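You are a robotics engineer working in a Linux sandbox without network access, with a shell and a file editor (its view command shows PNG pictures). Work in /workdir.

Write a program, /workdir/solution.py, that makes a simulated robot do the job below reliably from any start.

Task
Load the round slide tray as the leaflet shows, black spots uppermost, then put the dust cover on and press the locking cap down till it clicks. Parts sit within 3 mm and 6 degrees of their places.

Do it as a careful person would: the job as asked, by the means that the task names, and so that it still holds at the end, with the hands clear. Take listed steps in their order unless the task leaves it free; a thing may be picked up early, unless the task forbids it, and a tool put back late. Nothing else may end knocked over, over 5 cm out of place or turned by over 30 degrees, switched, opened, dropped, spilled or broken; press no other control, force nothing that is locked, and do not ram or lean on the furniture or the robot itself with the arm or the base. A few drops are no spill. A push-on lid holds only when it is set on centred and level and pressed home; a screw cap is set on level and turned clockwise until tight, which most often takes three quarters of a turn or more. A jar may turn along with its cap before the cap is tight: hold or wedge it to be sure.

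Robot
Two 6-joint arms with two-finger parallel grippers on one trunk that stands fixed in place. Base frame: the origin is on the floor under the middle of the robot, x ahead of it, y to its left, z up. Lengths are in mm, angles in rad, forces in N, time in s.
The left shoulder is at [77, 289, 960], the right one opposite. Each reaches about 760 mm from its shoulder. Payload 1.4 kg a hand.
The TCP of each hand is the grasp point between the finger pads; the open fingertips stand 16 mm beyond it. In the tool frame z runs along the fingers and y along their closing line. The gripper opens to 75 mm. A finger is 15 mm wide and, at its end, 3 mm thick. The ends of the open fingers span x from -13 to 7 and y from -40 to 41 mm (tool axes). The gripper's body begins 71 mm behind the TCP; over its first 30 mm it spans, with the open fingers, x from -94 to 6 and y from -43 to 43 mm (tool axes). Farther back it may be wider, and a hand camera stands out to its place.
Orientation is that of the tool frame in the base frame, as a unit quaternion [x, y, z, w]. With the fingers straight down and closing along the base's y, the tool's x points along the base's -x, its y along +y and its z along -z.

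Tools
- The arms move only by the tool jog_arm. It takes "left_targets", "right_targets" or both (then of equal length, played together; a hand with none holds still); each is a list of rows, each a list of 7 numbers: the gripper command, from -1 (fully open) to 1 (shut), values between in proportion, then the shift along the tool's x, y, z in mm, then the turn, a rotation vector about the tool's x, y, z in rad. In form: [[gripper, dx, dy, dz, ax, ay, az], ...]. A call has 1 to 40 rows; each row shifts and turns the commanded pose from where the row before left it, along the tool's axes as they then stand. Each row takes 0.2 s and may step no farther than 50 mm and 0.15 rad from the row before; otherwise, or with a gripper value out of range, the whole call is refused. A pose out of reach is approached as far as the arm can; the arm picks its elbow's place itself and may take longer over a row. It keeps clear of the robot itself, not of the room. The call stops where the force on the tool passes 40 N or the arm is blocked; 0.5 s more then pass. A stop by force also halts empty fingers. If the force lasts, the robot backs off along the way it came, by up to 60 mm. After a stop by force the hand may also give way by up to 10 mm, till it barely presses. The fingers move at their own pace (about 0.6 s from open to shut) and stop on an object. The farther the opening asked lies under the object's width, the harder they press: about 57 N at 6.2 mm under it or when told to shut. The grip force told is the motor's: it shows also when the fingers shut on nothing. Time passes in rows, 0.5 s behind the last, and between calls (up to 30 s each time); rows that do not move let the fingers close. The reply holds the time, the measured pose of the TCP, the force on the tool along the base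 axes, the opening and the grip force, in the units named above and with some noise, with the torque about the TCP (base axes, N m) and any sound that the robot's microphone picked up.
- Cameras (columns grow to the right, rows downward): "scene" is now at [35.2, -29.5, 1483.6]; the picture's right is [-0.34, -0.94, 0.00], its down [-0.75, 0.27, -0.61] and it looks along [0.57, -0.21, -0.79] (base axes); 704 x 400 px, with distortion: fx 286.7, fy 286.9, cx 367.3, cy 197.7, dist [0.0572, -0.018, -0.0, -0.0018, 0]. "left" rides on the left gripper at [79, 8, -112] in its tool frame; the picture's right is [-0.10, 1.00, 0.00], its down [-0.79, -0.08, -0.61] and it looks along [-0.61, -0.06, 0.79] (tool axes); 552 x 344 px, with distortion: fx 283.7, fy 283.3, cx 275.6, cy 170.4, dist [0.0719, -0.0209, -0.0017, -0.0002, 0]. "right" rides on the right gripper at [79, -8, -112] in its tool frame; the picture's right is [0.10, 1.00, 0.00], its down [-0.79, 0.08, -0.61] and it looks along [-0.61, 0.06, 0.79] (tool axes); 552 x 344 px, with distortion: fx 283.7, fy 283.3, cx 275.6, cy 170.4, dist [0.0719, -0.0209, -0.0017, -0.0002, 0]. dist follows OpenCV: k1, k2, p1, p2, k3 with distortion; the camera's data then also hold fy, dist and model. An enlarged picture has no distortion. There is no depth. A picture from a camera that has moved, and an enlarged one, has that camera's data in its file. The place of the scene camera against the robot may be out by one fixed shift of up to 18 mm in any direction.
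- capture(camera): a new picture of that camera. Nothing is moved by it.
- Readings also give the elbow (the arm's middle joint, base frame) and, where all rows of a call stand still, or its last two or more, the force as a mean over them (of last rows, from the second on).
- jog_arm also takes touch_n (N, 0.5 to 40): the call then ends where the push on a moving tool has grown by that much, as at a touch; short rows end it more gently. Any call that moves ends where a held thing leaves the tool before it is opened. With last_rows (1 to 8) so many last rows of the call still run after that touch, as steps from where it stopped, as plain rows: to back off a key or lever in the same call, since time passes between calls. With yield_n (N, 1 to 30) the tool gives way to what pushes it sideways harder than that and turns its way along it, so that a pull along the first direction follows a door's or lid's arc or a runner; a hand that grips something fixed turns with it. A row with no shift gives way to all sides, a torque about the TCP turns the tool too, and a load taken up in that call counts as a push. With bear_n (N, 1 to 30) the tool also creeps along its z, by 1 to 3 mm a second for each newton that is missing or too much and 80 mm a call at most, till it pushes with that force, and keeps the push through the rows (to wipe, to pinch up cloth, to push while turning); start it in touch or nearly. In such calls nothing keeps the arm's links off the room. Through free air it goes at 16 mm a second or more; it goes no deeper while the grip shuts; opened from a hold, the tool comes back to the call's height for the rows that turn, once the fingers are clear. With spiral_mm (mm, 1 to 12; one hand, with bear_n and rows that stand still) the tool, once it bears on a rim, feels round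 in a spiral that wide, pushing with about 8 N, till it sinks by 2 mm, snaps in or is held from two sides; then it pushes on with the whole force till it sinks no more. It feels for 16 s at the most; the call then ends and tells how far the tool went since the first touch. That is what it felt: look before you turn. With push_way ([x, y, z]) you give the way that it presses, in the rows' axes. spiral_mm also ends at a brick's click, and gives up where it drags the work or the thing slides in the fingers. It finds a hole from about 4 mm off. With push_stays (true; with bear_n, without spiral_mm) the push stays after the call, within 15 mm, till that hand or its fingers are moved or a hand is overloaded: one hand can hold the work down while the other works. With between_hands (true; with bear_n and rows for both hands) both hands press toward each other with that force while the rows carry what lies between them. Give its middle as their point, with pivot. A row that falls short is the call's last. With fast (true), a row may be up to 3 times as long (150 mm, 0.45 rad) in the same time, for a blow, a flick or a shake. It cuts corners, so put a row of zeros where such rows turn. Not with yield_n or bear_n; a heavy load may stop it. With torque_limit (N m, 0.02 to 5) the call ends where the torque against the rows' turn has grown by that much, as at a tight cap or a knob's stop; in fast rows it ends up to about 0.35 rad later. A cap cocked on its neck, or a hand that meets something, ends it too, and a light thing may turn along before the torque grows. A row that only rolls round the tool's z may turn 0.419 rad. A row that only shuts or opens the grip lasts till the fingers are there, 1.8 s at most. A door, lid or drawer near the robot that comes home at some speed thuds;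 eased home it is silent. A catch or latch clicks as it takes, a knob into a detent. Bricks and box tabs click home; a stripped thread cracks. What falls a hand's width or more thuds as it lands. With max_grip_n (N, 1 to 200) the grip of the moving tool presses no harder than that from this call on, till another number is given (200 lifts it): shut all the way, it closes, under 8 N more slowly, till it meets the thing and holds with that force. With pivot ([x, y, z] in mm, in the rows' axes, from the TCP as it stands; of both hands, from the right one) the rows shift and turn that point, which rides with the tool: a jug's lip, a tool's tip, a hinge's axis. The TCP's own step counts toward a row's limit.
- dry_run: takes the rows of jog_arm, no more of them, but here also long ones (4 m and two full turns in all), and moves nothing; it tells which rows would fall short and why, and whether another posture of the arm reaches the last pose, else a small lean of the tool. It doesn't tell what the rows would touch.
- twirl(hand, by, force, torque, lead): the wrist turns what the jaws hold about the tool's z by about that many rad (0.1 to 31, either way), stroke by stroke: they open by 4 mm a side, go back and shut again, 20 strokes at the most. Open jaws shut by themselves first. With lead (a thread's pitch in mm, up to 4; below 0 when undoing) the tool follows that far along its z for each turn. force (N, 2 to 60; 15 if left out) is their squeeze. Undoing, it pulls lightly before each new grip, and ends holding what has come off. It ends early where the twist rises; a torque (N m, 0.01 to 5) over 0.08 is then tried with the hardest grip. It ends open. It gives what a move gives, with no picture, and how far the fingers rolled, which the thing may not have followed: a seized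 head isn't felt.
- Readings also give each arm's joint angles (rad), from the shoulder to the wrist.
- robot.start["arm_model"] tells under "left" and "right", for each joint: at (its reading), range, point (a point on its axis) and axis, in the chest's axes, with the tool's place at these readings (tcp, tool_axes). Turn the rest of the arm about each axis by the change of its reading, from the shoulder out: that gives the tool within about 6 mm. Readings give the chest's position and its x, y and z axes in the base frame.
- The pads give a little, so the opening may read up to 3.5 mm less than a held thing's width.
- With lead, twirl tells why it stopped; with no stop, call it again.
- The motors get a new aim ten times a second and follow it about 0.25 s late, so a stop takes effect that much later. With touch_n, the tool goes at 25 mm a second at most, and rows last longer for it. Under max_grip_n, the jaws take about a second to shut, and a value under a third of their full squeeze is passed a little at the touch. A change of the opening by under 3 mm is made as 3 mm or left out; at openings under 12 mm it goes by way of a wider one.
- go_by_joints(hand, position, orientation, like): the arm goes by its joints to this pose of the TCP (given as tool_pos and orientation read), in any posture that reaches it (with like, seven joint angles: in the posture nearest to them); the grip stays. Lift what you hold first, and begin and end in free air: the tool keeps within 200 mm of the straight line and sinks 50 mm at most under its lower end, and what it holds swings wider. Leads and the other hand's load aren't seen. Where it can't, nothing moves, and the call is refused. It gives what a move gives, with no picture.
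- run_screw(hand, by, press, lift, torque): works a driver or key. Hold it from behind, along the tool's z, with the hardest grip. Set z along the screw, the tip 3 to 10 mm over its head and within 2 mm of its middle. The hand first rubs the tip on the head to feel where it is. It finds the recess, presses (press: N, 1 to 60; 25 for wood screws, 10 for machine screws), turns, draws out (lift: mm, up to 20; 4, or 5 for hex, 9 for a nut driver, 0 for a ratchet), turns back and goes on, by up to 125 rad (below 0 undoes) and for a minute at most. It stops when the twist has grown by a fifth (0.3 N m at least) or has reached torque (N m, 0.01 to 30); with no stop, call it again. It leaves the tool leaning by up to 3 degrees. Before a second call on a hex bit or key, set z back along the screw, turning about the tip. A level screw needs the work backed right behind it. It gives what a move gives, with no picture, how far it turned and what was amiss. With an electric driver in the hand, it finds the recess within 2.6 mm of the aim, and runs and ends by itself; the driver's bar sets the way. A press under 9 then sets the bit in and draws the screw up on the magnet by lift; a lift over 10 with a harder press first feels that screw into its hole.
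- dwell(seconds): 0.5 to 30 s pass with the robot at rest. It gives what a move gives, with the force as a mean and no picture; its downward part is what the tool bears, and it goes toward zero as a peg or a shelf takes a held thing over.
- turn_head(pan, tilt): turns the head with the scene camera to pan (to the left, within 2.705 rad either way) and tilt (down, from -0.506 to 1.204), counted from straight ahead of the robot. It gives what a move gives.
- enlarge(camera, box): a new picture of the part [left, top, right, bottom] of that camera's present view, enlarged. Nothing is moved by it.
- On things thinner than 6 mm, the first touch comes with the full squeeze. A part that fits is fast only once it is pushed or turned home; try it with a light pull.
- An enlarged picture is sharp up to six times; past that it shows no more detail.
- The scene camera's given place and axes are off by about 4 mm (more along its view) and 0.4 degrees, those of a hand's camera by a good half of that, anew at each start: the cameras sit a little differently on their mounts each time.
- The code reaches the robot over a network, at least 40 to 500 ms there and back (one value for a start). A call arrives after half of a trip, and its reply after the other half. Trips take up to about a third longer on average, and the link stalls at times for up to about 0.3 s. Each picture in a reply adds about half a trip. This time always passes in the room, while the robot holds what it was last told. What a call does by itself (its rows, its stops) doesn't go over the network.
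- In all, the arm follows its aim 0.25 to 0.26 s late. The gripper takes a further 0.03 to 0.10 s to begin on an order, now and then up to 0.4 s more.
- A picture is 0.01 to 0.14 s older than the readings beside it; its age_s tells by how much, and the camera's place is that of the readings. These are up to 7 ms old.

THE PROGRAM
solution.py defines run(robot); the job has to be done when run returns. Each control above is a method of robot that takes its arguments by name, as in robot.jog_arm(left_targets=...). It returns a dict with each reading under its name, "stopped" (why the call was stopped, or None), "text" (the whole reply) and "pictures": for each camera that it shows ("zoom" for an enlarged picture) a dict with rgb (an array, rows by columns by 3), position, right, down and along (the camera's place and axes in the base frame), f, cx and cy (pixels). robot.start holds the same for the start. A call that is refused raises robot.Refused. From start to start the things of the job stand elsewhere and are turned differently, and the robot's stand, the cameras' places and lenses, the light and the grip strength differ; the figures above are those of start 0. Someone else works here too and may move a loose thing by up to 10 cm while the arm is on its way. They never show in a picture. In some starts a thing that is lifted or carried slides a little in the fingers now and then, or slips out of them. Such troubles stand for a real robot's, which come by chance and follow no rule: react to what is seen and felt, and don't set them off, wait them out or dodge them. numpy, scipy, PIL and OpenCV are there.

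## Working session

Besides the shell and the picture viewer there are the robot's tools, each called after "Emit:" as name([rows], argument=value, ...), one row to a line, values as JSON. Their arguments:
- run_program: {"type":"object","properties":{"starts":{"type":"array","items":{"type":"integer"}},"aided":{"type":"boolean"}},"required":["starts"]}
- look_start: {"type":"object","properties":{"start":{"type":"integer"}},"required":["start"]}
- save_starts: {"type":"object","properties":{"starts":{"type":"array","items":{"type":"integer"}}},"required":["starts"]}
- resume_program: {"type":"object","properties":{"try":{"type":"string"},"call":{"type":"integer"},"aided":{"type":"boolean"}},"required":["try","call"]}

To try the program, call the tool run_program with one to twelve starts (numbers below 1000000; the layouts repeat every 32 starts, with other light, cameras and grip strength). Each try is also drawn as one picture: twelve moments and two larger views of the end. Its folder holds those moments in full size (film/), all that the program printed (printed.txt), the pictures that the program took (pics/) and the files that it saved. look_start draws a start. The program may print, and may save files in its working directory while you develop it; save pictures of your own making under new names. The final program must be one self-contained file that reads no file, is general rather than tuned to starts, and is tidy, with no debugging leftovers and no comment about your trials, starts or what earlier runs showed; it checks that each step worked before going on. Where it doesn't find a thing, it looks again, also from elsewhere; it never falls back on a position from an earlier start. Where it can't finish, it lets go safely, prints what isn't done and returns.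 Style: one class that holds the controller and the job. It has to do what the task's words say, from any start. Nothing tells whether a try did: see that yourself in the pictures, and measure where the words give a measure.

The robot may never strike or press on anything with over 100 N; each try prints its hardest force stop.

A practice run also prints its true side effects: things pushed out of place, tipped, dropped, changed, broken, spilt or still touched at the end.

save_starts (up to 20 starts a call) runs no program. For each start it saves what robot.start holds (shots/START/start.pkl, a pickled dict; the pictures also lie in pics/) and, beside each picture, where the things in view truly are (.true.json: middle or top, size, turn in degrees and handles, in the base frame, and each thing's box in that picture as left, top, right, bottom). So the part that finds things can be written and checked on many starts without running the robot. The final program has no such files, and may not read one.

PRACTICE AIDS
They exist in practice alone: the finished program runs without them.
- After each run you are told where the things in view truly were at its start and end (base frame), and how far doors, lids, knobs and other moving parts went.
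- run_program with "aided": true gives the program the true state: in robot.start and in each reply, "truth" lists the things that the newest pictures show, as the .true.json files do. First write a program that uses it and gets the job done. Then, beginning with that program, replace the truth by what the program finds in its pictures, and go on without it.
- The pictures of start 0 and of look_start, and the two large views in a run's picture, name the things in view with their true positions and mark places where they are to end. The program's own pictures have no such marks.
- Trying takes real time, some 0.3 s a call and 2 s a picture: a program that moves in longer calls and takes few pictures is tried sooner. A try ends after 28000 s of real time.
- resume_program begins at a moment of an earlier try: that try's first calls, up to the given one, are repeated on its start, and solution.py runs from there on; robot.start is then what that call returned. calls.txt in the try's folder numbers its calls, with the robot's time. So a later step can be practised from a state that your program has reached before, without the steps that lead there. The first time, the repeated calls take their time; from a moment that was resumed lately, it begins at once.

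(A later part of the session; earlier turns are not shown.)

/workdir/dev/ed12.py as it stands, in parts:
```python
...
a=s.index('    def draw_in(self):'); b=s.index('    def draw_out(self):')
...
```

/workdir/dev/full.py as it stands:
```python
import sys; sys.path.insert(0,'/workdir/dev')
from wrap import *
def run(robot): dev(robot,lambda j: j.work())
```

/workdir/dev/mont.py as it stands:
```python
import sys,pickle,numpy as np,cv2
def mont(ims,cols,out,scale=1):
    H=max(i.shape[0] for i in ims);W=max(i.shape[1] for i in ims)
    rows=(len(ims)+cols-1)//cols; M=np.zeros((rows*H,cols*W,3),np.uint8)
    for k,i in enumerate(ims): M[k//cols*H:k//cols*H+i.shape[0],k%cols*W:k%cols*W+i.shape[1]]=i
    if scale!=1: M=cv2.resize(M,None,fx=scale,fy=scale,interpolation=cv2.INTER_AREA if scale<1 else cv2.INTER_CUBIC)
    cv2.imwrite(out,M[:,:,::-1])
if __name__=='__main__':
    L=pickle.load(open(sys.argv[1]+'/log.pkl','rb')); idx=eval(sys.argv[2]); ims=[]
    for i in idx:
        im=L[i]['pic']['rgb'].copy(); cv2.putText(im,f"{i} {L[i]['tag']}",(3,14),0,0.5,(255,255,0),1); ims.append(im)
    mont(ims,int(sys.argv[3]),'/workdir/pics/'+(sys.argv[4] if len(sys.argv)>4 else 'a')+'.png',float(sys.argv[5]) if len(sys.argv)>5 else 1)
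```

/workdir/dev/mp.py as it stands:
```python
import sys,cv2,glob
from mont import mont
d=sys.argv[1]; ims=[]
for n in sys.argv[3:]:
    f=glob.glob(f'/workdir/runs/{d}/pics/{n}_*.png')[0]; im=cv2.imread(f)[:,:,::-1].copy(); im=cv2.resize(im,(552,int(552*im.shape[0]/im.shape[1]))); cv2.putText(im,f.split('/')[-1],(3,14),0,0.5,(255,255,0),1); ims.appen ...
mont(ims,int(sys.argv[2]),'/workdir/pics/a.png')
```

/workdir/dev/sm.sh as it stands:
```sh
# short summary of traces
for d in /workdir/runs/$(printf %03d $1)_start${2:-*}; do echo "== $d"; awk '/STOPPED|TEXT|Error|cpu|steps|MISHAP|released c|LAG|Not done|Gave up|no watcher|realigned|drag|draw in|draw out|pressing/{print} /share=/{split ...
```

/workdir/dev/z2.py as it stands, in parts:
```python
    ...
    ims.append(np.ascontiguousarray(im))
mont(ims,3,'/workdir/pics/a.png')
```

View /workdir/runs/081_start2028/film.png

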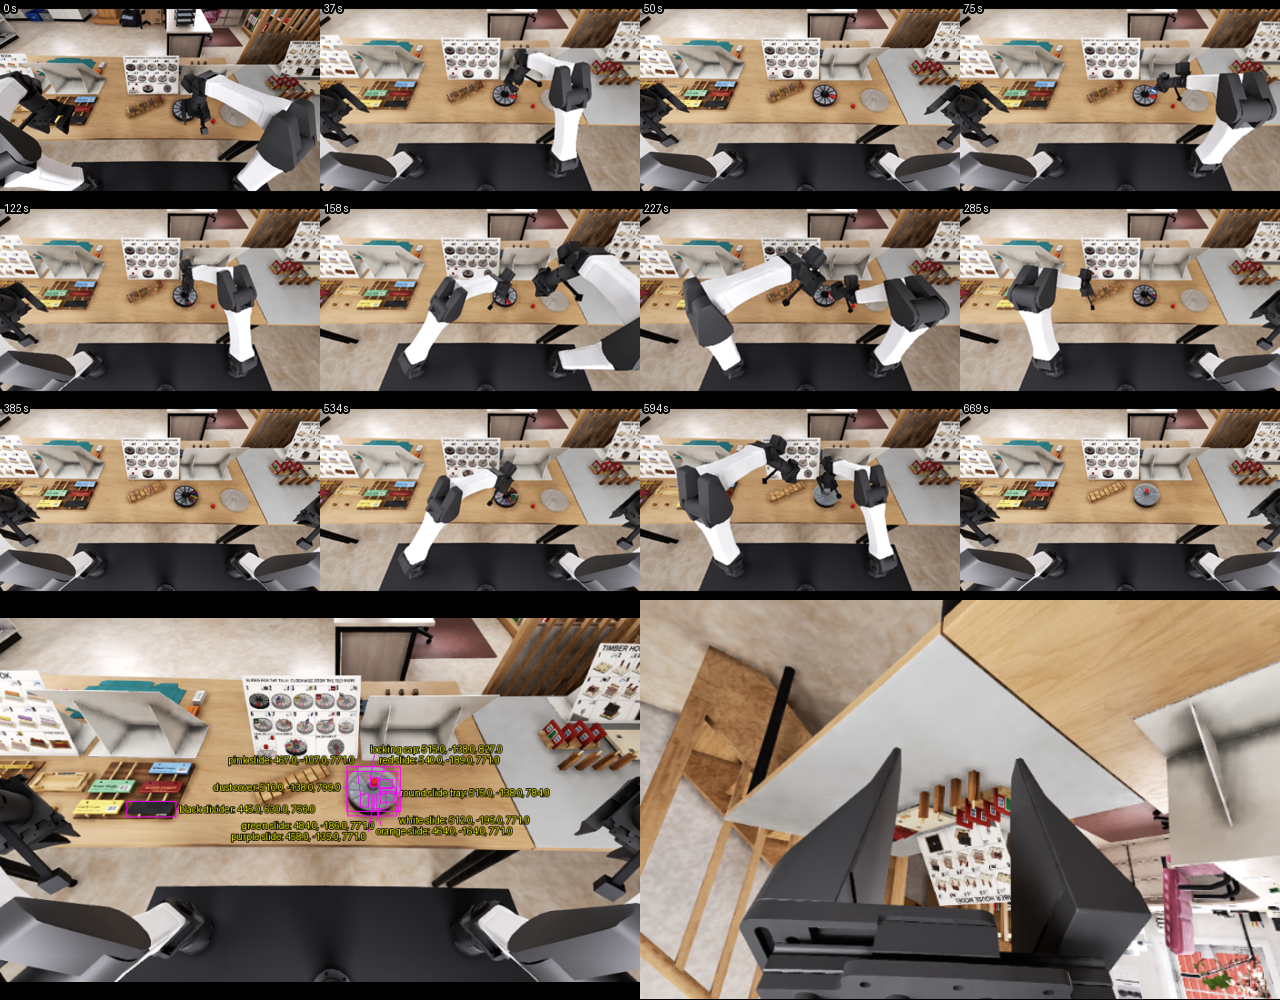

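View /workdir/runs/081_start2030/film.png

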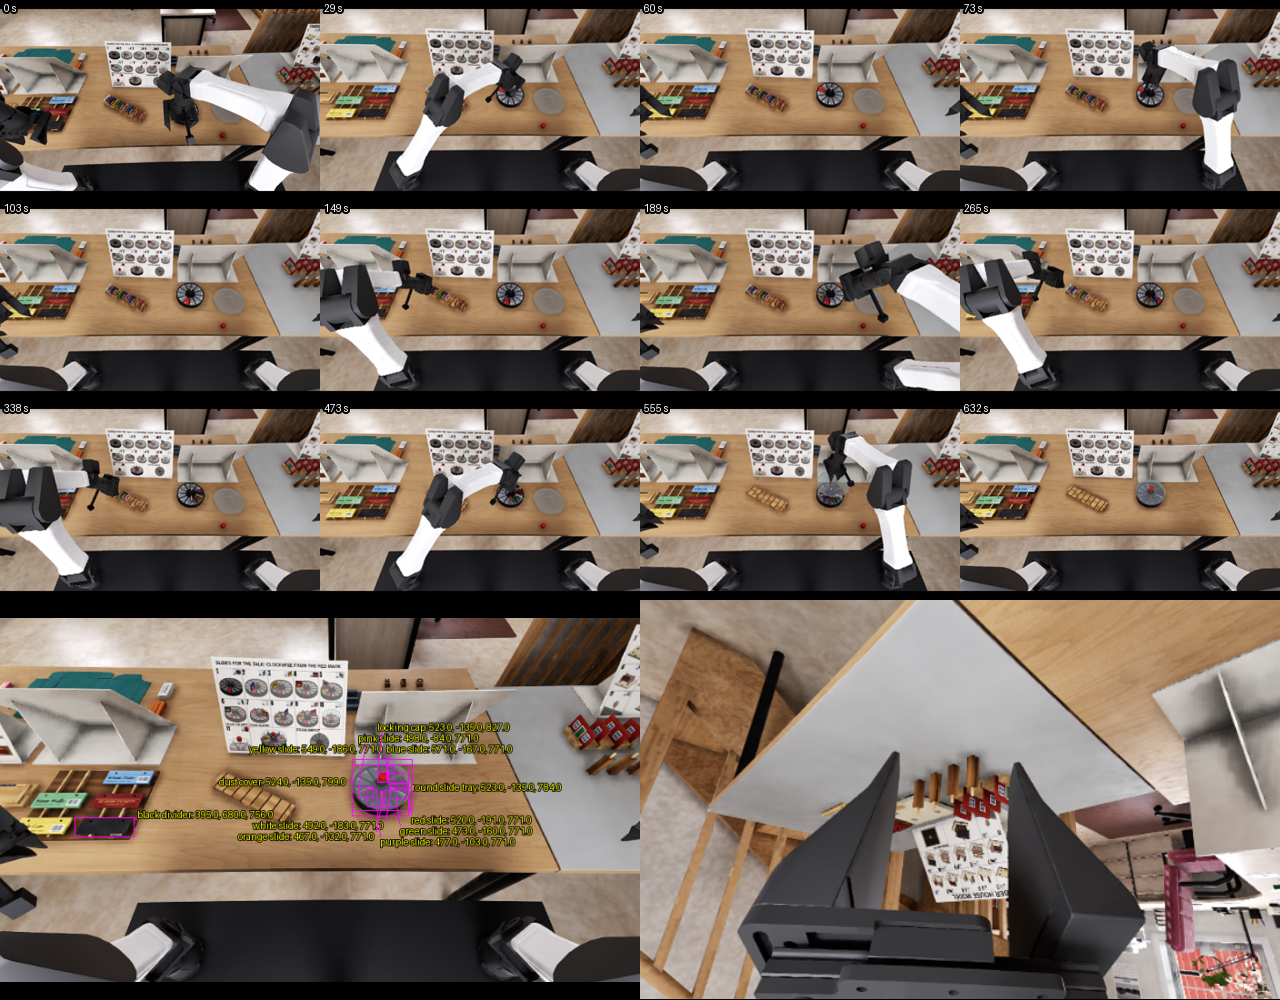

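```bash
cd /workdir/dev; ls ../runs/081_start2028/film; cat > z3.py <<'E'
import glob,cv2,numpy as np
from mont import mont
ims=[]
for f in sorted(glob.glob('../runs/081_start2028/film/*'))[2:11]:
    im=cv2.imread(f)[:,:,::-1]; h,w=im.shape[:2]
    im=np.ascontiguousarray(cv2.resize(im[int(h*.25):int(h*.75),int(w*.42):int(w*.85)],(520,340),interpolation=cv2.INTER_CUBIC))
    cv2.putText(im,f.split('/')[-1],(3,330),0,0.6,(255,255,0),1)
    ims.append(im)
mont(ims,3,'/workdir/pics/a.png')
E
python3 z3.py; awk '$2>100 && $2<165' ../runs/081_start2028/calls.txt | tr '\n' ';'
```

```text
00_0s.png
01_37s.png
02_50s.png
03_75s.png
04_122s.png
05_158s.png
06_227s.png
07_285s.png
08_385s.png
09_534s.png
10_594s.png
11_669s.png
60 100.1 s jog_arm;61 101.1 s jog_arm;62 104.1 s jog_arm;63 104.2 s capture;64 106.2 s jog_arm;65 107.5 s jog_arm;66 108.5 s jog_arm;67 109.5 s jog_arm;68 110.7 s jog_arm;69 115.0 s jog_arm;70 116.0 s jog_arm;71 117.0 s jog_arm;72 118.0 s jog_arm;73 119.0 s jog_arm;74 120.5 s jog_arm;75 121.9 s jog_arm;76 122.9 s jog_arm;77 125.2 s jog_arm;78 127.2 s jog_arm;79 127.3 s capture;80 132.3 s jog_arm;81 133.6 s jog_arm;82 138.0 s jog_arm;83 138.1 s capture;84 139.8 s jog_arm;85 141.0 s jog_arm;86 142.0 s jog_arm;87 143.1 s jog_arm;88 143.2 s capture;89 145.8 s jog_arm;90 149.6 s jog_arm;91 149.8 s capture;92 151.4 s jog_arm;93 152.6 s jog_arm;94 157.9 s jog_arm;95 158.0 s enlarge;96 158.3 s capture;97 159.6 s jog_arm;98 160.6 s jog_arm;99 162.4 s jog_arm;100 163.7 s jog_arm;101 163.8 s capture;102 164.9 s jog_arm;
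```

View /workdir/pics/a.png

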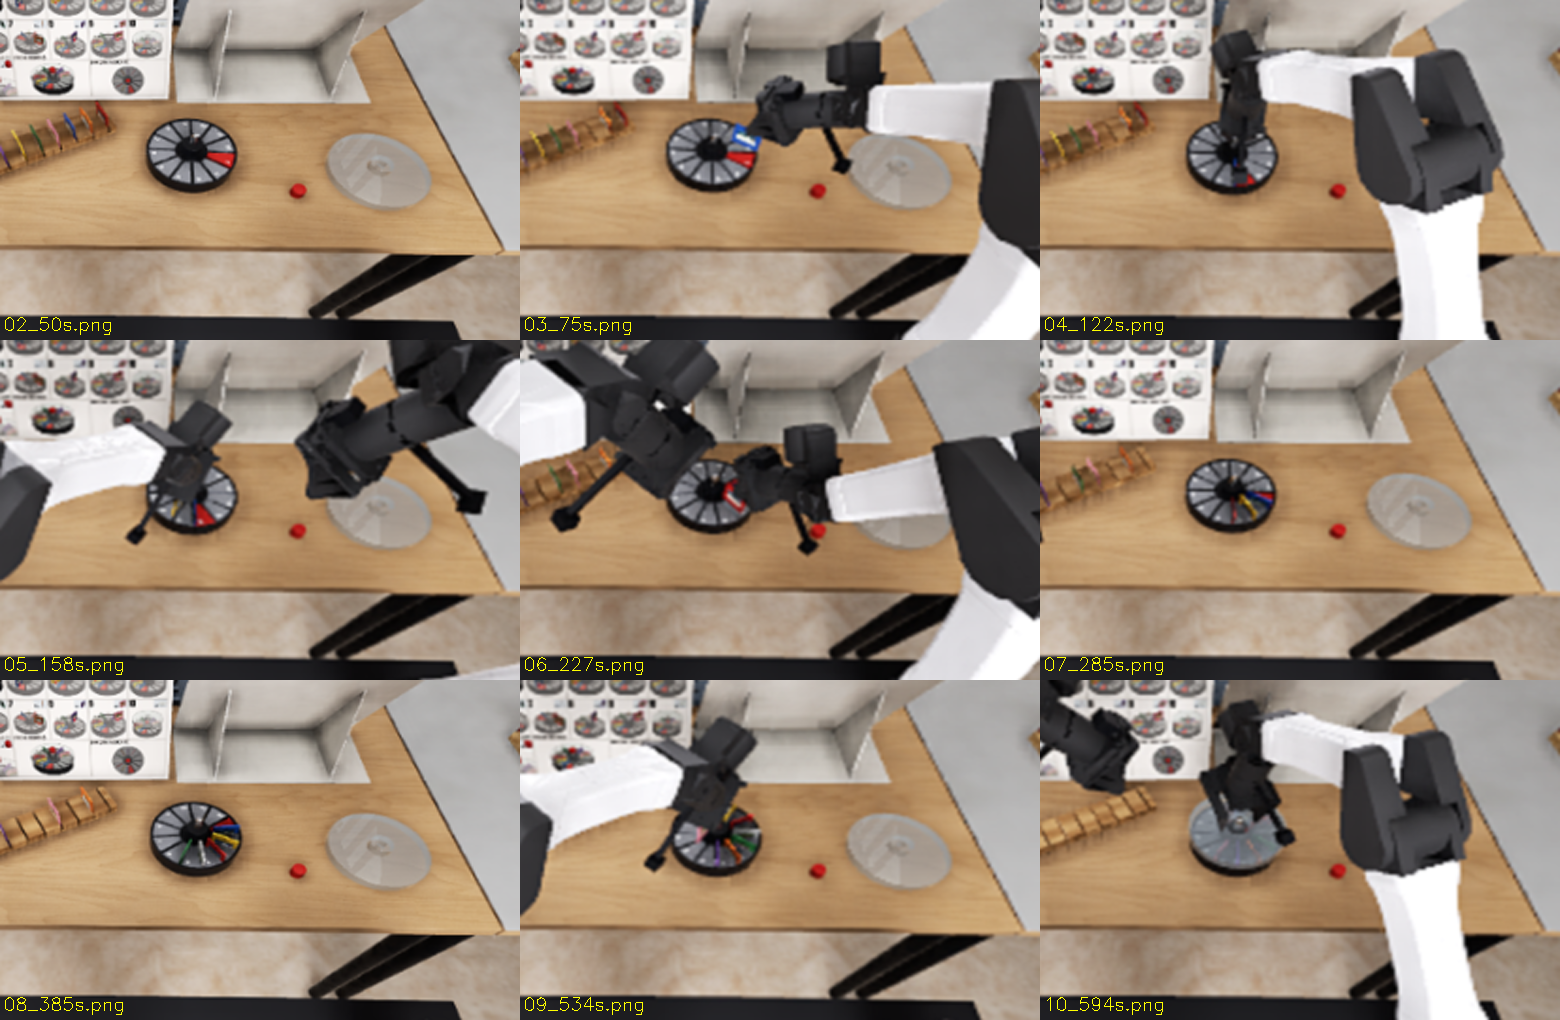

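```bash
cd /workdir/dev; awk '($2>362 && $2<392) || ($2>590 && $2<630)' ../runs/081_start2028/calls.txt | tr '\n' ';'; echo; ls ../runs/081_start2028/pics | grep png | tr '\n' ' '
```

```text
228 363.3 s jog_arm;229 363.4 s capture;230 365.5 s jog_arm;231 366.7 s jog_arm;232 367.8 s jog_arm;233 368.8 s jog_arm;234 370.0 s jog_arm;235 371.1 s jog_arm;236 372.1 s jog_arm;237 373.1 s jog_arm;238 376.2 s jog_arm;239 377.3 s jog_arm;240 379.5 s jog_arm;241 383.9 s jog_arm;242 385.1 s turn_head;243 385.2 s capture;244 385.4 s enlarge;245 387.0 s jog_arm;373 590.2 s jog_arm;374 592.0 s jog_arm;375 593.2 s jog_arm;376 593.4 s capture;377 594.5 s jog_arm;378 596.5 s jog_arm;379 596.6 s capture;380 596.9 s enlarge;381 603.0 s jog_arm;382 604.0 s jog_arm;383 607.0 s jog_arm;384 607.2 s enlarge;385 609.1 s jog_arm;386 609.2 s enlarge;387 610.4 s jog_arm;388 612.6 s jog_arm;389 616.0 s jog_arm;390 617.1 s turn_head;391 617.2 s capture;392 617.5 s enlarge;393 618.6 s jog_arm;394 622.1 s jog_arm;395 622.2 s enlarge;396 624.1 s jog_arm;397 624.3 s enlarge;398 625.8 s jog_arm;399 627.0 s jog_arm;400 628.0 s jog_arm;401 629.1 s jog_arm;
000_left.png 000_right.png 000_scene.png 005_scene.png 006_zoom.png 009_left.png 011_left.png 014_left.png 018_right.png 021_right.png 024_right.png 028_scene.png 029_zoom.png 031_scene.png 032_zoom.png 034_scene.png 035_zoom.png 037_scene.png 038_zoom.png 040_scene.png 044_right.png 050_right.png 054_right.png 059_zoom.png 060_right.png 067_right.png 070_zoom.png 071_zoom.png 076_right.png 095_right.png 100_left.png 106_left.png 110_left.png 115_zoom.png 116_left.png 121_left.png 125_left.png 126_zoom.png 131_right.png 149_right.png 152_right.png 158_right.png 161_right.png 166_zoom.png 167_right.png 172_right.png 175_right.png 176_zoom.png 181_right.png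 200_right.png 204_left.png 210_left.png 213_left.png 218_zoom.png 219_left.png 224_left.png 227_left.png 228_zoom.png 233_left.png 238_left.png 242_left.png 246_zoom.png 247_left.png 254_left.png 258_left.png 259_zoom.png 263_right.png 278_scene.png 279_zoom.png 282_left.png 290_left.png 294_left.png 298_zoom.png 299_left.png 305_left.png 308_zoom.png 310_zoom.png 315_left.png 320_left.png 323_left.png 328_zoom.png 329_left.png 335_left.png 338_zoom.png 340_zoom.png 345_right.png 364_right.png 368_left.png 374_left.png 378_left.png 382_zoom.png 383_left.png 389_left.png 392_left.png 393_zoom.png 398_right.png 400_right.png 408_right.png 412_zoom.png 413_right.png 418_right.png 422_right.png 423_zoom.png 427_zoom.png 429_zoom.png 434_scene.png 435_zoom.png 438_zoom.png 440_zoom.png 449_right.png 453_zoom.png 454_right.png 460_right.png 466_right.png 467_zoom.png 
```

```bash
cd /workdir/dev; python3 mp.py 081_start2028 3 263 278 279 423 427 429 434 435 438
```

```text
(no output)
```

View /workdir/pics/a.png

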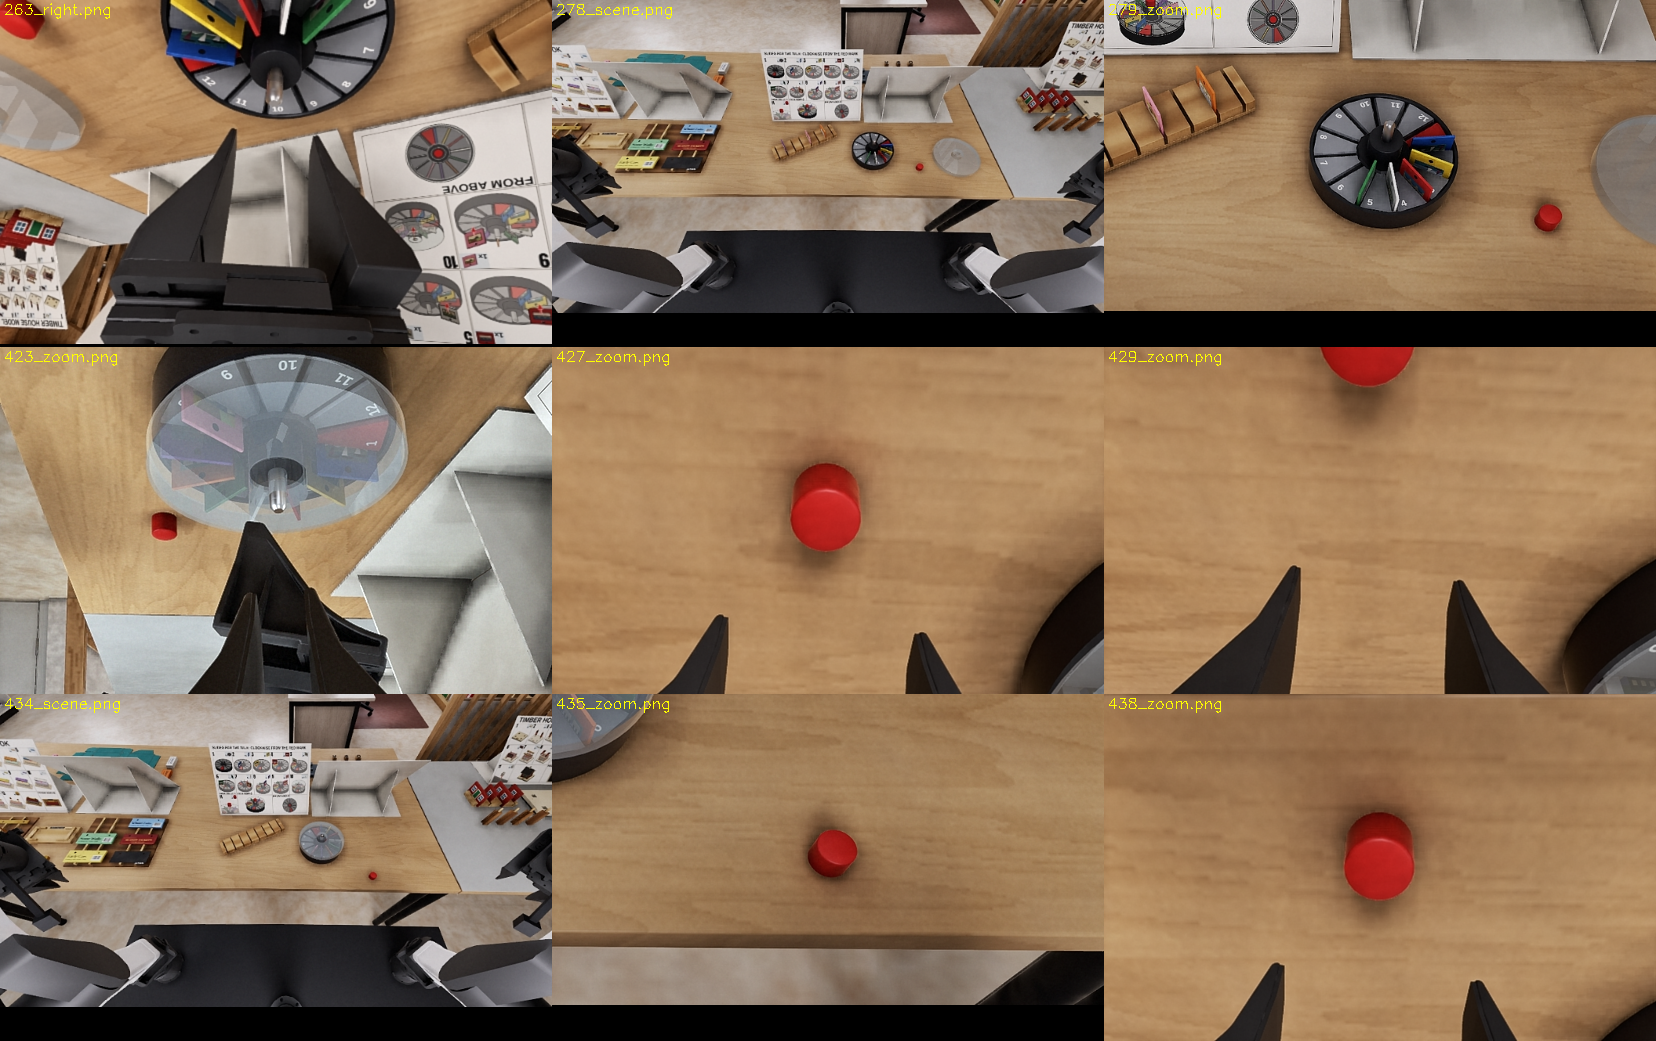

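```bash
cd /workdir; cp dev/full.py solution.py; python3 -c "
import random
random.seed(5)
ls=list(range(32)); random.shuffle(ls)
print([random.randrange(100,31000)*32+l for l in ls+[0,6,15,1]])"
```

```text
[170532, 802124, 839064, 78626, 148732, 651146, 650642, 469659, 136053, 141865, 5075, 916936, 8774, 222833, 814381, 229135, 177117, 917987, 177765, 306529, 332071, 211758, 568608, 921887, 713972, 659326, 217946, 193686, 989881, 727371, 209655, 940368, 405024, 316486, 25807, 381921]
```

Emit:
run_program(starts=[170532,802124,839064,78626,148732,651146,650642,469659,136053,141865,5075,916936])

```text
start 170532: the program ran to its end; ended at 605 s after 396 calls; force stops 0; side effects: none; picture: runs/082_start170532/film.png
truly, at the start (base frame, mm): round slide tray middle [496.0, -119.0, 784.0], turned -171.0 degrees; blue slide middle [506.0, 112.0, 771.0], turned -112.0 degrees; yellow slide middle [546.0, 212.0, 771.0], turned -112.0 degrees; red slide middle [480.0, 45.0, 771.0], turned -112.0 degrees; white slide middle [573.0, 279.0, 771.0], turned -112.0 degrees; green slide middle [533.0, 179.0, 771.0], turned -112.0 degrees; orange slide middle [493.0, 78.0, 771.0], turned -112.0 degrees; purple slide middle [560.0, 245.0, 771.0], turned -112.0 degrees; pink slide middle [520.0, 145.0, 771.0], turned -112.0 degrees; dust cover middle [521.0, -457.0, 757.0], turned -158.0 degrees; locking cap middle [573.0, -272.0, 750.0], turned 41.0 degrees; black divider middle [445.0, 630.0, 756.0], turned -90.0 degrees; front cover middle [535.0, 630.0, 756.0], turned -90.0 degrees; ribbed board middle [535.0, 715.0, 747.0], turned -90.0 degrees; yellow ticket pad middle [448.0, 800.0, 758.0], turned -90.0 degrees
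truly, at the end (base frame, mm): round slide tray middle [487.0, -119.0, 784.0], turned 66.0 degrees; blue slide middle [539.0, -141.0, 771.0], turned 67.0 degrees; yellow slide middle [521.0, -165.0, 771.0], turned 36.0 degrees; red slide middle [493.0, -175.0, 771.0], turned 6.0 degrees; white slide middle [464.0, -170.0, 771.0], turned -24.0 degrees; green slide middle [441.0, -152.0, 771.0], turned -53.0 degrees; orange slide middle [431.0, -125.0, 771.0], turned -83.0 degrees; purple slide middle [435.0, -96.0, 771.0], turned -114.0 degrees; pink slide middle [453.0, -72.0, 771.0], turned -144.0 degrees; dust cover middle [488.0, -119.0, 799.0], turned -116.0 degrees; locking cap middle [487.0, -119.0, 827.0], turned 61.0 degrees; black divider middle [445.0, 630.0, 756.0], turned -90.0 degrees

start 802124: the program ran to its end; ended at 637 s after 399 calls; force stops 0; side effects: none; picture: runs/082_start802124/film.png
truly, at the start (base frame, mm): round slide tray middle [525.0, -131.0, 784.0], turned -33.0 degrees; blue slide middle [587.0, 110.0, 771.0], turned -62.0 degrees; yellow slide middle [535.0, 205.0, 771.0], turned -62.0 degrees; red slide middle [621.0, 47.0, 771.0], turned -62.0 degrees; white slide middle [501.0, 269.0, 771.0], turned -62.0 degrees; green slide middle [552.0, 174.0, 771.0], turned -62.0 degrees; orange slide middle [604.0, 79.0, 771.0], turned -62.0 degrees; purple slide middle [518.0, 237.0, 771.0], turned -62.0 degrees; pink slide middle [570.0, 142.0, 771.0], turned -62.0 degrees; dust cover middle [493.0, -486.0, 757.0], turned 0.0 degrees; locking cap middle [439.0, -326.0, 750.0], turned 106.0 degrees; black divider middle [444.0, 630.0, 756.0], turned -90.0 degrees; front cover middle [535.0, 630.0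, 756.0], turned -90.0 degrees; slide sorter middle [561.0, 158.0, 751.0], turned -62.0 degrees; ribbed board middle [535.0, 715.0, 747.0], turned -90.0 degrees; yellow ticket pad middle [448.0, 800.0, 758.0], turned -90.0 degrees
truly, at the end (base frame, mm): round slide tray middle [523.0, -132.0, 784.0], turned 64.0 degrees; blue slide middle [574.0, -157.0, 771.0], turned 64.0 degrees; yellow slide middle [554.0, -179.0, 771.0], turned 34.0 degrees; red slide middle [527.0, -188.0, 771.0], turned 4.0 degrees; white slide middle [498.0, -183.0, 771.0], turned -26.0 degrees; green slide middle [476.0, -164.0, 771.0], turned -56.0 degrees; orange slide middle [466.0, -136.0, 771.0], turned -86.0 degrees; purple slide middle [472.0, -107.0, 771.0], turned -116.0 degrees; pink slide middle [491.0, -85.0, 771.0], turned -146.0 degrees; dust cover middle [523.0, -131.0, 799.0], turned 43.0 degrees; locking cap middle [523.0, -132.0, 827.0], turned 130.0 degrees; black divider middle [444.0, 630.0, 756.0], turned -90.0 degrees

start 839064: the program ran to its end; ended at 658 s after 355 calls; force stops 0; side effects: none; picture: runs/082_start839064/film.png
truly, at the start (base frame, mm): round slide tray middle [430.0, -143.0, 784.0], turned -146.0 degrees; blue slide middle [491.0, 116.0, 771.0], turned -85.0 degrees; yellow slide middle [481.0, 224.0, 771.0], turned -85.0 degrees; red slide middle [498.0, 45.0, 771.0], turned -85.0 degrees; white slide middle [474.0, 296.0, 771.0], turned -85.0 degrees; green slide middle [484.0, 188.0, 771.0], turned -85.0 degrees; orange slide middle [494.0, 81.0, 771.0], turned -85.0 degrees; purple slide middle [478.0, 260.0, 771.0], turned -85.0 degrees; pink slide middle [488.0, 152.0, 771.0], turned -85.0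 degrees; dust cover middle [410.0, -463.0, 757.0], turned 82.0 degrees; locking cap middle [474.0, -315.0, 750.0], turned -80.0 degrees; black divider middle [345.0, 630.0, 756.0], turned -90.0 degrees; front cover middle [435.0, 630.0, 756.0], turned -90.0 degrees; slide sorter middle [486.0, 170.0, 751.0], turned -85.0 degrees; blue ticket pad middle [522.0, 630.0, 758.0], turned -90.0 degrees; ribbed board middle [435.0, 715.0, 747.0], turned -90.0 degrees
truly, at the end (base frame, mm): round slide tray middle [428.0, -143.0, 784.0], turned 38.0 degrees; blue slide middle [463.0, -187.0, 771.0], turned 38.0 degrees; yellow slide middle [436.0, -199.0, 771.0], turned 8.0 degrees; red slide middle [407.0, -195.0, 771.0], turned -22.0 degrees; white slide middle [383.0, -178.0, 771.0], turned -52.0 degrees; green slide middle [372.0, -151.0, 771.0], turned -82.0 degrees; orange slide middle [376.0, -122.0, 771.0], turned -111.0 degrees; purple slide middle [393.0, -98.0, 771.0], turned -141.0 degrees; pink slide middle [420.0, -87.0, 771.0], turned -172.0 degrees; dust cover middle [429.0, -143.0, 799.0], turned 131.0 degrees; locking cap middle [428.0, -143.0, 827.0], turned -54.0 degrees; black divider middle [345.0, 630.0, 756.0], turned -90.0 degrees; front cover middle [435.0, 630.0, 756.0], turned -90.0 degrees

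start 78626: the program ran to its end; ended at 556 s after 348 calls; force stops 0; side effects: none; picture: runs/082_start78626/film.png
truly, at the start (base frame, mm): round slide tray middle [512.0, -29.0, 784.0], turned -136.0 degrees; blue slide middle [524.0, 234.0, 771.0], turned -110.0 degrees; yellow slide middle [560.0, 335.0, 771.0], turned -110.0 degrees; red slide middle [499.0, 166.0, 771.0], turned -110.0 degrees; white slide middle [585.0, 403.0, 771.0], turned -110.0 degrees; green slide middle [548.0, 302.0, 771.0], turned -110.0 degrees; orange slide middle [511.0, 200.0, 771.0], turned -110.0 degrees; purple slide middle [573.0, 369.0, 771.0], turned -110.0 degrees; pink slide middle [536.0, 268.0, 771.0], turned -110.0 degrees; dust cover middle [553.0, -307.0, 757.0], turned -74.0 degrees; locking cap middle [397.0, -245.0, 750.0], turned 12.0 degrees; black divider middle [445.0, 730.0, 756.0], turned -90.0 degrees; front cover middle [535.0, 730.0, 756.0], turned -90.0 degrees; slide sorter middle [542.0, 285.0, 751.0], turned -110.0 degrees
truly, at the end (base frame, mm): round slide tray middle [511.0, -32.0, 784.0], turned 53.0 degrees; blue slide middle [556.0, -66.0, 771.0], turned 53.0 degrees; yellow slide middle [533.0, -84.0, 771.0], turned 23.0 degrees; red slide middle [504.0, -88.0, 771.0], turned -7.0 degrees; white slide middle [476.0, -77.0, 771.0], turned -37.0 degrees; green slide middle [459.0, -53.0, 771.0], turned -67.0 degrees; orange slide middle [455.0, -24.0, 771.0], turned -97.0 degrees; purple slide middle [466.0, 3.0, 771.0], turned -127.0 degrees; pink slide middle [489.0, 21.0, 771.0], turned -157.0 degrees; dust cover middle [512.0, -32.0, 799.0], turned -38.0 degrees; locking cap middle [511.0, -32.0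, 827.0], turned 33.0 degrees

start 148732: the program ran to its end; ended at 602 s after 373 calls; force stops 0; side effects: none; picture: runs/082_start148732/film.png
truly, at the start (base frame, mm): round slide tray middle [504.0, -149.0, 784.0], turned -63.0 degrees; blue slide middle [457.0, 144.0, 771.0], turned -76.0 degrees; yellow slide middle [431.0, 249.0, 771.0], turned -76.0 degrees; red slide middle [475.0, 75.0, 771.0], turned -76.0 degrees; white slide middle [413.0, 319.0, 771.0], turned -76.0 degrees; green slide middle [440.0, 214.0, 771.0], turned -76.0 degrees; orange slide middle [466.0, 109.0, 771.0], turned -76.0 degrees; purple slide middle [422.0, 284.0, 771.0], turned -76.0 degrees; pink slide middle [449.0, 179.0, 771.0], turned -76.0 degrees; dust cover middle [476.0, -436.0, 757.0], turned 61.0 degrees; locking cap middle [355.0, -107.0, 750.0], turned -171.0 degrees; slide sorter middle [444.0, 197.0, 751.0], turned -76.0 degrees
truly, at the end (base frame, mm): round slide tray middle [502.0, -150.0, 784.0], turned 61.0 degrees; blue slide middle [552.0, -177.0, 771.0], turned 61.0 degrees; yellow slide middle [532.0, -199.0, 771.0], turned 31.0 degrees; red slide middle [503.0, -207.0, 771.0], turned 1.0 degrees; white slide middle [475.0, -199.0, 771.0], turned -29.0 degrees; green slide middle [453.0, -179.0, 771.0], turned -59.0 degrees; orange slide middle [445.0, -151.0, 771.0], turned -89.0 degrees; purple slide middle [451.0, -122.0, 771.0], turned -119.0 degrees; pink slide middle [473.0, -101.0, 771.0], turned -149.0 degrees; dust cover middle [502.0, -150.0, 799.0], turned 97.0 degrees; locking cap middle [502.0, -150.0, 827.0], turned 175.0 degrees; black divider middle [444.0, 630.0, 756.0], turned -90.0 degrees

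start 651146: the program ran to its end; ended at 622 s after 397 calls; force stops 0; side effects: none; picture: runs/082_start651146/film.png
truly, at the start (base frame, mm): round slide tray middle [441.0, -117.0, 784.0], turned 76.0 degrees; blue slide middle [504.0, 182.0, 771.0], turned -83.0 degrees; yellow slide middle [490.0, 289.0, 771.0], turned -83.0 degrees; red slide middle [513.0, 111.0, 771.0], turned -83.0 degrees; white slide middle [481.0, 361.0, 771.0], turned -83.0 degrees; green slide middle [495.0, 253.0, 771.0], turned -83.0 degrees; orange slide middle [509.0, 146.0, 771.0], turned -83.0 degrees; purple slide middle [486.0, 325.0, 771.0], turned -83.0 degrees; pink slide middle [499.0, 218.0, 771.0], turned -83.0 degrees; dust cover middle [411.0, -366.0, 757.0], turned -104.0 degrees; locking cap middle [590.0, -184.0, 750.0], turned 153.0 degrees; black divider middle [395.0, 680.0, 756.0], turned -90.0 degrees; front cover middle [485.0, 680.0, 756.0], turned -90.0 degrees; ribbed board middle [485.0, 765.0, 747.0], turned -90.0 degrees; slide sorter middle [497.0, 236.0, 751.0], turned -83.0 degrees; blue ticket pad middle [572.0, 680.0, 758.0], turned -90.0 degrees
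truly, at the end (base frame, mm): round slide tray middle [438.0, -116.0, 784.0], turned 71.0 degrees; blue slide middle [492.0, -135.0, 771.0], turned 71.0 degrees; yellow slide middle [475.0, -159.0, 771.0], turned 41.0 degrees; red slide middle [448.0, -171.0, 771.0], turned 11.0 degrees; white slide middle [419.0, -169.0, 771.0], turned -19.0 degrees; green slide middle [395.0, -153.0, 771.0], turned -49.0 degrees; orange slide middle [382.0, -126.0, 771.0], turned -79.0 degrees; purple slide middle [384.0, -97.0, 771.0], turned -109.0 degrees; pink slide middle [401.0, -73.0, 771.0], turned -139.0 degrees; dust cover middle [437.0, -116.0, 799.0], turned -66.0 degrees; locking cap middle [438.0, -116.0, 827.0], turned 167.0 degrees; black divider middle [395.0, 680.0, 756.0], turned -90.0 degrees

start 650642: the program ran to its end; ended at 723 s after 417 calls; force stops 0; side effects: none; picture: runs/082_start650642/film.png
truly, at the start (base frame, mm): round slide tray middle [497.0, -11.0, 784.0], turned 109.0 degrees; blue slide middle [437.0, 214.0, 771.0], turned -79.0 degrees; yellow slide middle [416.0, 320.0, 771.0], turned -79.0 degrees; red slide middle [450.0, 144.0, 771.0], turned -79.0 degrees; white slide middle [402.0, 391.0, 771.0], turned -79.0 degrees; green slide middle [423.0, 285.0, 771.0], turned -79.0 degrees; orange slide middle [443.0, 179.0, 771.0], turned -79.0 degrees; purple slide middle [409.0, 356.0, 771.0], turned -79.0 degrees; pink slide middle [430.0, 250.0, 771.0], turned -79.0 degrees; dust cover middle [512.0, -288.0, 757.0], turned 86.0 degrees; locking cap middle [377.0, -238.0, 750.0], turned -162.0 degrees; slide sorter middle [426.0, 267.0, 751.0], turned -79.0 degrees; slide leaflet middle [762.0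, 215.0, 873.0], turned -89.0 degrees
truly, at the end (base frame, mm): round slide tray middle [494.0, -16.0, 784.0], turned 113.0 degrees; blue slide middle [547.0, 6.0, 771.0], turned 113.0 degrees; yellow slide middle [551.0, -24.0, 771.0], turned 83.0 degrees; red slide middle [539.0, -50.0, 771.0], turned 53.0 degrees; white slide middle [516.0, -69.0, 771.0], turned 23.0 degrees; green slide middle [487.0, -72.0, 771.0], turned -7.0 degrees; orange slide middle [460.0, -61.0, 771.0], turned -37.0 degrees; purple slide middle [442.0, -38.0, 771.0], turned -67.0 degrees; pink slide middle [438.0, -10.0, 771.0], turned -97.0 degrees; dust cover middle [495.0, -16.0, 799.0], turned 117.0 degrees; locking cap middle [494.0, -16.0, 827.0], turned -140.0 degrees; slide sorter middle [426.0, 267.0, 751.0], turned -79.0 degrees

start 469659: the program ran to its end; ended at 599 s after 366 calls; force stops 0; side effects: none; picture: runs/082_start469659/film.png
truly, at the start (base frame, mm): round slide tray middle [518.0, -122.0, 784.0], turned -67.0 degrees; blue slide middle [504.0, 151.0, 771.0], turned -73.0 degrees; yellow slide middle [472.0, 254.0, 771.0], turned -73.0 degrees; red slide middle [525.0, 82.0, 771.0], turned -73.0 degrees; white slide middle [451.0, 323.0, 771.0], turned -73.0 degrees; green slide middle [483.0, 220.0, 771.0], turned -73.0 degrees; orange slide middle [515.0, 117.0, 771.0], turned -73.0 degrees; purple slide middle [461.0, 289.0, 771.0], turned -73.0 degrees; pink slide middle [493.0, 186.0, 771.0], turned -73.0 degrees; dust cover middle [526.0, -423.0, 757.0], turned -73.0 degrees; locking cap middle [357.0, -343.0, 750.0], turned 95.0 degrees; slide sorter middle [488.0, 203.0, 751.0], turned -73.0 degrees
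truly, at the end (base frame, mm): round slide tray middle [516.0, -126.0, 784.0], turned 53.0 degrees; blue slide middle [562.0, -159.0, 771.0], turned 53.0 degrees; yellow slide middle [539.0, -178.0, 771.0], turned 23.0 degrees; red slide middle [510.0, -182.0, 771.0], turned -7.0 degrees; white slide middle [482.0, -172.0, 771.0], turned -37.0 degrees; green slide middle [464.0, -149.0, 771.0], turned -67.0 degrees; orange slide middle [460.0, -119.0, 771.0], turned -97.0 degrees; purple slide middle [471.0, -92.0, 771.0], turned -127.0 degrees; pink slide middle [494.0, -73.0, 771.0], turned -157.0 degrees; dust cover middle [517.0, -125.0, 799.0], turned -37.0 degrees; locking cap middle [516.0, -126.0, 827.0], turned 124.0 degrees; black divider middle [445.0, 630.0, 756.0], turned -90.0 degrees

start 136053: the program ran to its end; ended at 658 s after 381 calls; force stops 0; side effects: none; picture: runs/082_start136053/film.png
truly, at the start (base frame, mm): round slide tray middle [446.0, -54.0, 784.0], turned 144.0 degrees; blue slide middle [471.0, 186.0, 771.0], turned -86.0 degrees; yellow slide middle [464.0, 293.0, 771.0], turned -86.0 degrees; red slide middle [476.0, 114.0, 771.0], turned -86.0 degrees; white slide middle [459.0, 365.0, 771.0], turned -86.0 degrees; green slide middle [466.0, 258.0, 771.0], turned -86.0 degrees; orange slide middle [474.0, 150.0, 771.0], turned -86.0 degrees; purple slide middle [461.0, 329.0, 771.0], turned -86.0 degrees; pink slide middle [469.0, 222.0, 771.0], turned -86.0 degrees; dust cover middle [509.0, -408.0, 757.0], turned -175.0 degrees; locking cap middle [548.0, -252.0, 750.0], turned -166.0 degrees; black divider middle [395.0, 680.0, 756.0], turned -90.0 degrees; front cover middle [485.0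, 680.0, 756.0], turned -90.0 degrees; slide sorter middle [468.0, 240.0, 751.0], turned -86.0 degrees; ribbed board middle [485.0, 765.0, 747.0], turned -90.0 degrees; blue ticket pad middle [572.0, 680.0, 758.0], turned -90.0 degrees
truly, at the end (base frame, mm): round slide tray middle [442.0, -57.0, 784.0], turned 47.0 degrees; blue slide middle [483.0, -97.0, 771.0], turned 47.0 degrees; yellow slide middle [458.0, -112.0, 771.0], turned 17.0 degrees; red slide middle [429.0, -112.0, 771.0], turned -14.0 degrees; white slide middle [402.0, -99.0, 771.0], turned -43.0 degrees; green slide middle [388.0, -74.0, 771.0], turned -73.0 degrees; orange slide middle [386.0, -44.0, 771.0], turned -103.0 degrees; purple slide middle [400.0, -18.0, 771.0], turned -133.0 degrees; pink slide middle [425.0, -3.0, 771.0], turned -163.0 degrees; dust cover middle [441.0, -58.0, 799.0], turned -127.0 degrees; locking cap middle [442.0, -57.0, 827.0], turned -139.0 degrees; black divider middle [395.0, 680.0, 756.0], turned -90.0 degrees

start 141865: the program ran to its end; ended at 587 s after 370 calls; force stops 0; side effects: none; picture: runs/082_start141865/film.png
truly, at the start (base frame, mm): round slide tray middle [553.0, -170.0, 784.0], turned -100.0 degrees; blue slide middle [513.0, 117.0, 771.0], turned -110.0 degrees; yellow slide middle [550.0, 218.0, 771.0], turned -110.0 degrees; red slide middle [487.0, 50.0, 771.0], turned -110.0 degrees; white slide middle [575.0, 286.0, 771.0], turned -110.0 degrees; green slide middle [538.0, 185.0, 771.0], turned -110.0 degrees; orange slide middle [500.0, 83.0, 771.0], turned -110.0 degrees; purple slide middle [563.0, 252.0, 771.0], turned -110.0 degrees; pink slide middle [525.0, 151.0, 771.0], turned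 -110.0 degrees; dust cover middle [525.0, -546.0, 757.0], turned -24.0 degrees; locking cap middle [419.0, -319.0, 750.0], turned -9.0 degrees; black divider middle [445.0, 580.0, 756.0], turned -90.0 degrees; front cover middle [535.0, 580.0, 756.0], turned -90.0 degrees; yellow ticket pad middle [448.0, 750.0, 758.0], turned -90.0 degrees; ribbed board middle [535.0, 665.0, 747.0], turned -90.0 degrees; blue ticket pad middle [622.0, 580.0, 758.0], turned -90.0 degrees
truly, at the end (base frame, mm): round slide tray middle [549.0, -172.0, 784.0], turned 54.0 degrees; blue slide middle [595.0, -205.0, 771.0], turned 54.0 degrees; yellow slide middle [572.0, -225.0, 771.0], turned 24.0 degrees; red slide middle [543.0, -228.0, 771.0], turned -6.0 degrees; white slide middle [515.0, -218.0, 771.0], turned -36.0 degrees; green slide middle [497.0, -195.0, 771.0], turned -66.0 degrees; orange slide middle [492.0, -166.0, 771.0], turned -96.0 degrees; purple slide middle [503.0, -138.0, 771.0], turned -126.0 degrees; pink slide middle [526.0, -121.0, 771.0], turned -156.0 degrees; dust cover middle [549.0, -171.0, 799.0], turned 19.0 degrees; locking cap middle [549.0, -172.0, 827.0], turned 8.0 degrees; black divider middle [445.0, 580.0, 756.0], turned -90.0 degrees

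start 5075: the program ran to its end; ended at 679 s after 374 calls; force stops 0; side effects: none; picture: runs/082_start5075/film.png
truly, at the start (base frame, mm): round slide tray middle [531.0, -141.0, 784.0], turned -95.0 degrees; blue slide middle [470.0, 116.0, 771.0], turned -78.0 degrees; yellow slide middle [448.0, 222.0, 771.0], turned -78.0 degrees; red slide middle [485.0, 46.0, 771.0], turned -78.0 degrees; white slide middle [433.0, 292.0, 771.0], turned -78.0 degrees; green slide middle [455.0, 186.0, 771.0], turned -78.0 degrees; orange slide middle [478.0, 81.0, 771.0], turned -78.0 degrees; purple slide middle [440.0, 257.0, 771.0], turned -78.0 degrees; pink slide middle [463.0, 151.0, 771.0], turned -78.0 degrees; dust cover middle [511.0, -383.0, 757.0], turned -136.0 degrees; locking cap middle [397.0, -149.0, 750.0], turned -46.0 degrees; black divider middle [445.0, 580.0, 756.0], turned -90.0 degrees; front cover middle [535.0, 580.0, 756.0], turned -90.0 degrees; yellow ticket pad middle [448.0, 750.0, 758.0], turned -90.0 degrees; ribbed board middle [535.0, 665.0, 747.0], turned -90.0 degrees
truly, at the end (base frame, mm): round slide tray middle [535.0, -135.0, 784.0], turned 58.0 degrees; blue slide middle [583.0, -165.0, 771.0], turned 58.0 degrees; yellow slide middle [562.0, -185.0, 771.0], turned 28.0 degrees; red slide middle [534.0, -192.0, 771.0], turned -2.0 degrees; white slide middle [506.0, -183.0, 771.0], turned -32.0 degrees; green slide middle [485.0, -161.0, 771.0], turned -62.0 degrees; orange slide middle [479.0, -133.0, 771.0], turned -92.0 degrees; purple slide middle [487.0, -105.0, 771.0], turned -122.0 degrees; pink slide middle [509.0, -84.0, 771.0], turned -151.0 degrees; dust cover middle [536.0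, -135.0, 799.0], turned -106.0 degrees; locking cap middle [535.0, -135.0, 827.0], turned -50.0 degrees; black divider middle [445.0, 580.0, 756.0], turned -90.0 degrees

start 916936: the program ran to its end; ended at 676 s after 351 calls; force stops 0; side effects: none; picture: runs/082_start916936/film.png
truly, at the start (base frame, mm): round slide tray middle [481.0, -162.0, 784.0], turned -115.0 degrees; blue slide middle [516.0, 85.0, 771.0], turned -64.0 degrees; yellow slide middle [469.0, 182.0, 771.0], turned -64.0 degrees; red slide middle [547.0, 20.0, 771.0], turned -64.0 degrees; white slide middle [438.0, 247.0, 771.0], turned -64.0 degrees; green slide middle [485.0, 149.0, 771.0], turned -64.0 degrees; orange slide middle [531.0, 52.0, 771.0], turned -64.0 degrees; purple slide middle [454.0, 214.0, 771.0], turned -64.0 degrees; pink slide middle [500.0, 117.0, 771.0], turned -64.0 degrees; dust cover middle [483.0, -491.0, 757.0], turned -124.0 degrees; locking cap middle [630.0, -49.0, 750.0], turned -180.0 degrees; slide sorter middle [492.0, 133.0, 751.0], turned -64.0 degrees
truly, at the end (base frame, mm): round slide tray middle [476.0, -161.0, 784.0], turned 76.0 degrees; blue slide middle [531.0, -174.0, 771.0], turned 76.0 degrees; yellow slide middle [517.0, -200.0, 771.0], turned 46.0 degrees; red slide middle [492.0, -215.0, 771.0], turned 16.0 degrees; white slide middle [463.0, -216.0, 771.0], turned -14.0 degrees; green slide middle [437.0, -203.0, 771.0], turned -44.0 degrees; orange slide middle [421.0, -177.0, 771.0], turned -74.0 degrees; purple slide middle [421.0, -148.0, 771.0], turned -104.0 degrees; pink slide middle [435.0, -122.0, 771.0], turned -134.0 degrees; dust cover middle [476.0, -161.0, 799.0], turned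 -82.0 degrees; locking cap middle [476.0, -161.0, 827.0], turned -155.0 degrees; black divider middle [445.0, 630.0, 756.0], turned -90.0 degrees
```

```bash
cd /workdir; sh dev/sm.sh 82 | grep -v "released c\|^cpu\|realigned\|entered 13" | cut -c1-200 | head -70
```

```text
== /workdir/runs/082_start136053
== /workdir/runs/082_start141865
#89 right cover n=27 share=0.49 [ 0.4  0.4 -0.6] [-0.5 -0.2 -0. ]
== /workdir/runs/082_start148732
#31 left yellow n=13 share=0.43 [-0.7 -0.5  0.1] [ 0.6 -0.1  0.3]
== /workdir/runs/082_start170532
== /workdir/runs/082_start469659
#89 right cover n=29 share=0.53 [-0.3 -0.3 -0.9] [-0.7  0.2  0. ]
== /workdir/runs/082_start5075
#91 right cover n=29 share=0.54 [-0.2  0.  -0. ] [ 0.1 -0.  -0. ]
== /workdir/runs/082_start650642
   TEXT 98 right hand out of reach, approached as far as the arm can: row 1 (row 1: the arm can't take that pose from this posture; short by 0.0 mm and 0.07 rad)
[98] STOPPED None
   TEXT 321 right hand out of reach, approached as far as the arm can: row 1 (row 1: the arm can't take that pose from this posture; short by 0.0 mm and 0.052 rad)
[321] STOPPED None
== /workdir/runs/082_start651146
== /workdir/runs/082_start78626
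#87 right cover n=27 share=0.52 [ 1.2 -0.4 -0.7] [-0.3  0.1  0. ]
== /workdir/runs/082_start802124
#91 right cover n=29 share=0.54 [ 0.2 -0.5  0.5] [-0.6 -0.3  0. ]
== /workdir/runs/082_start839064
== /workdir/runs/082_start916936
```

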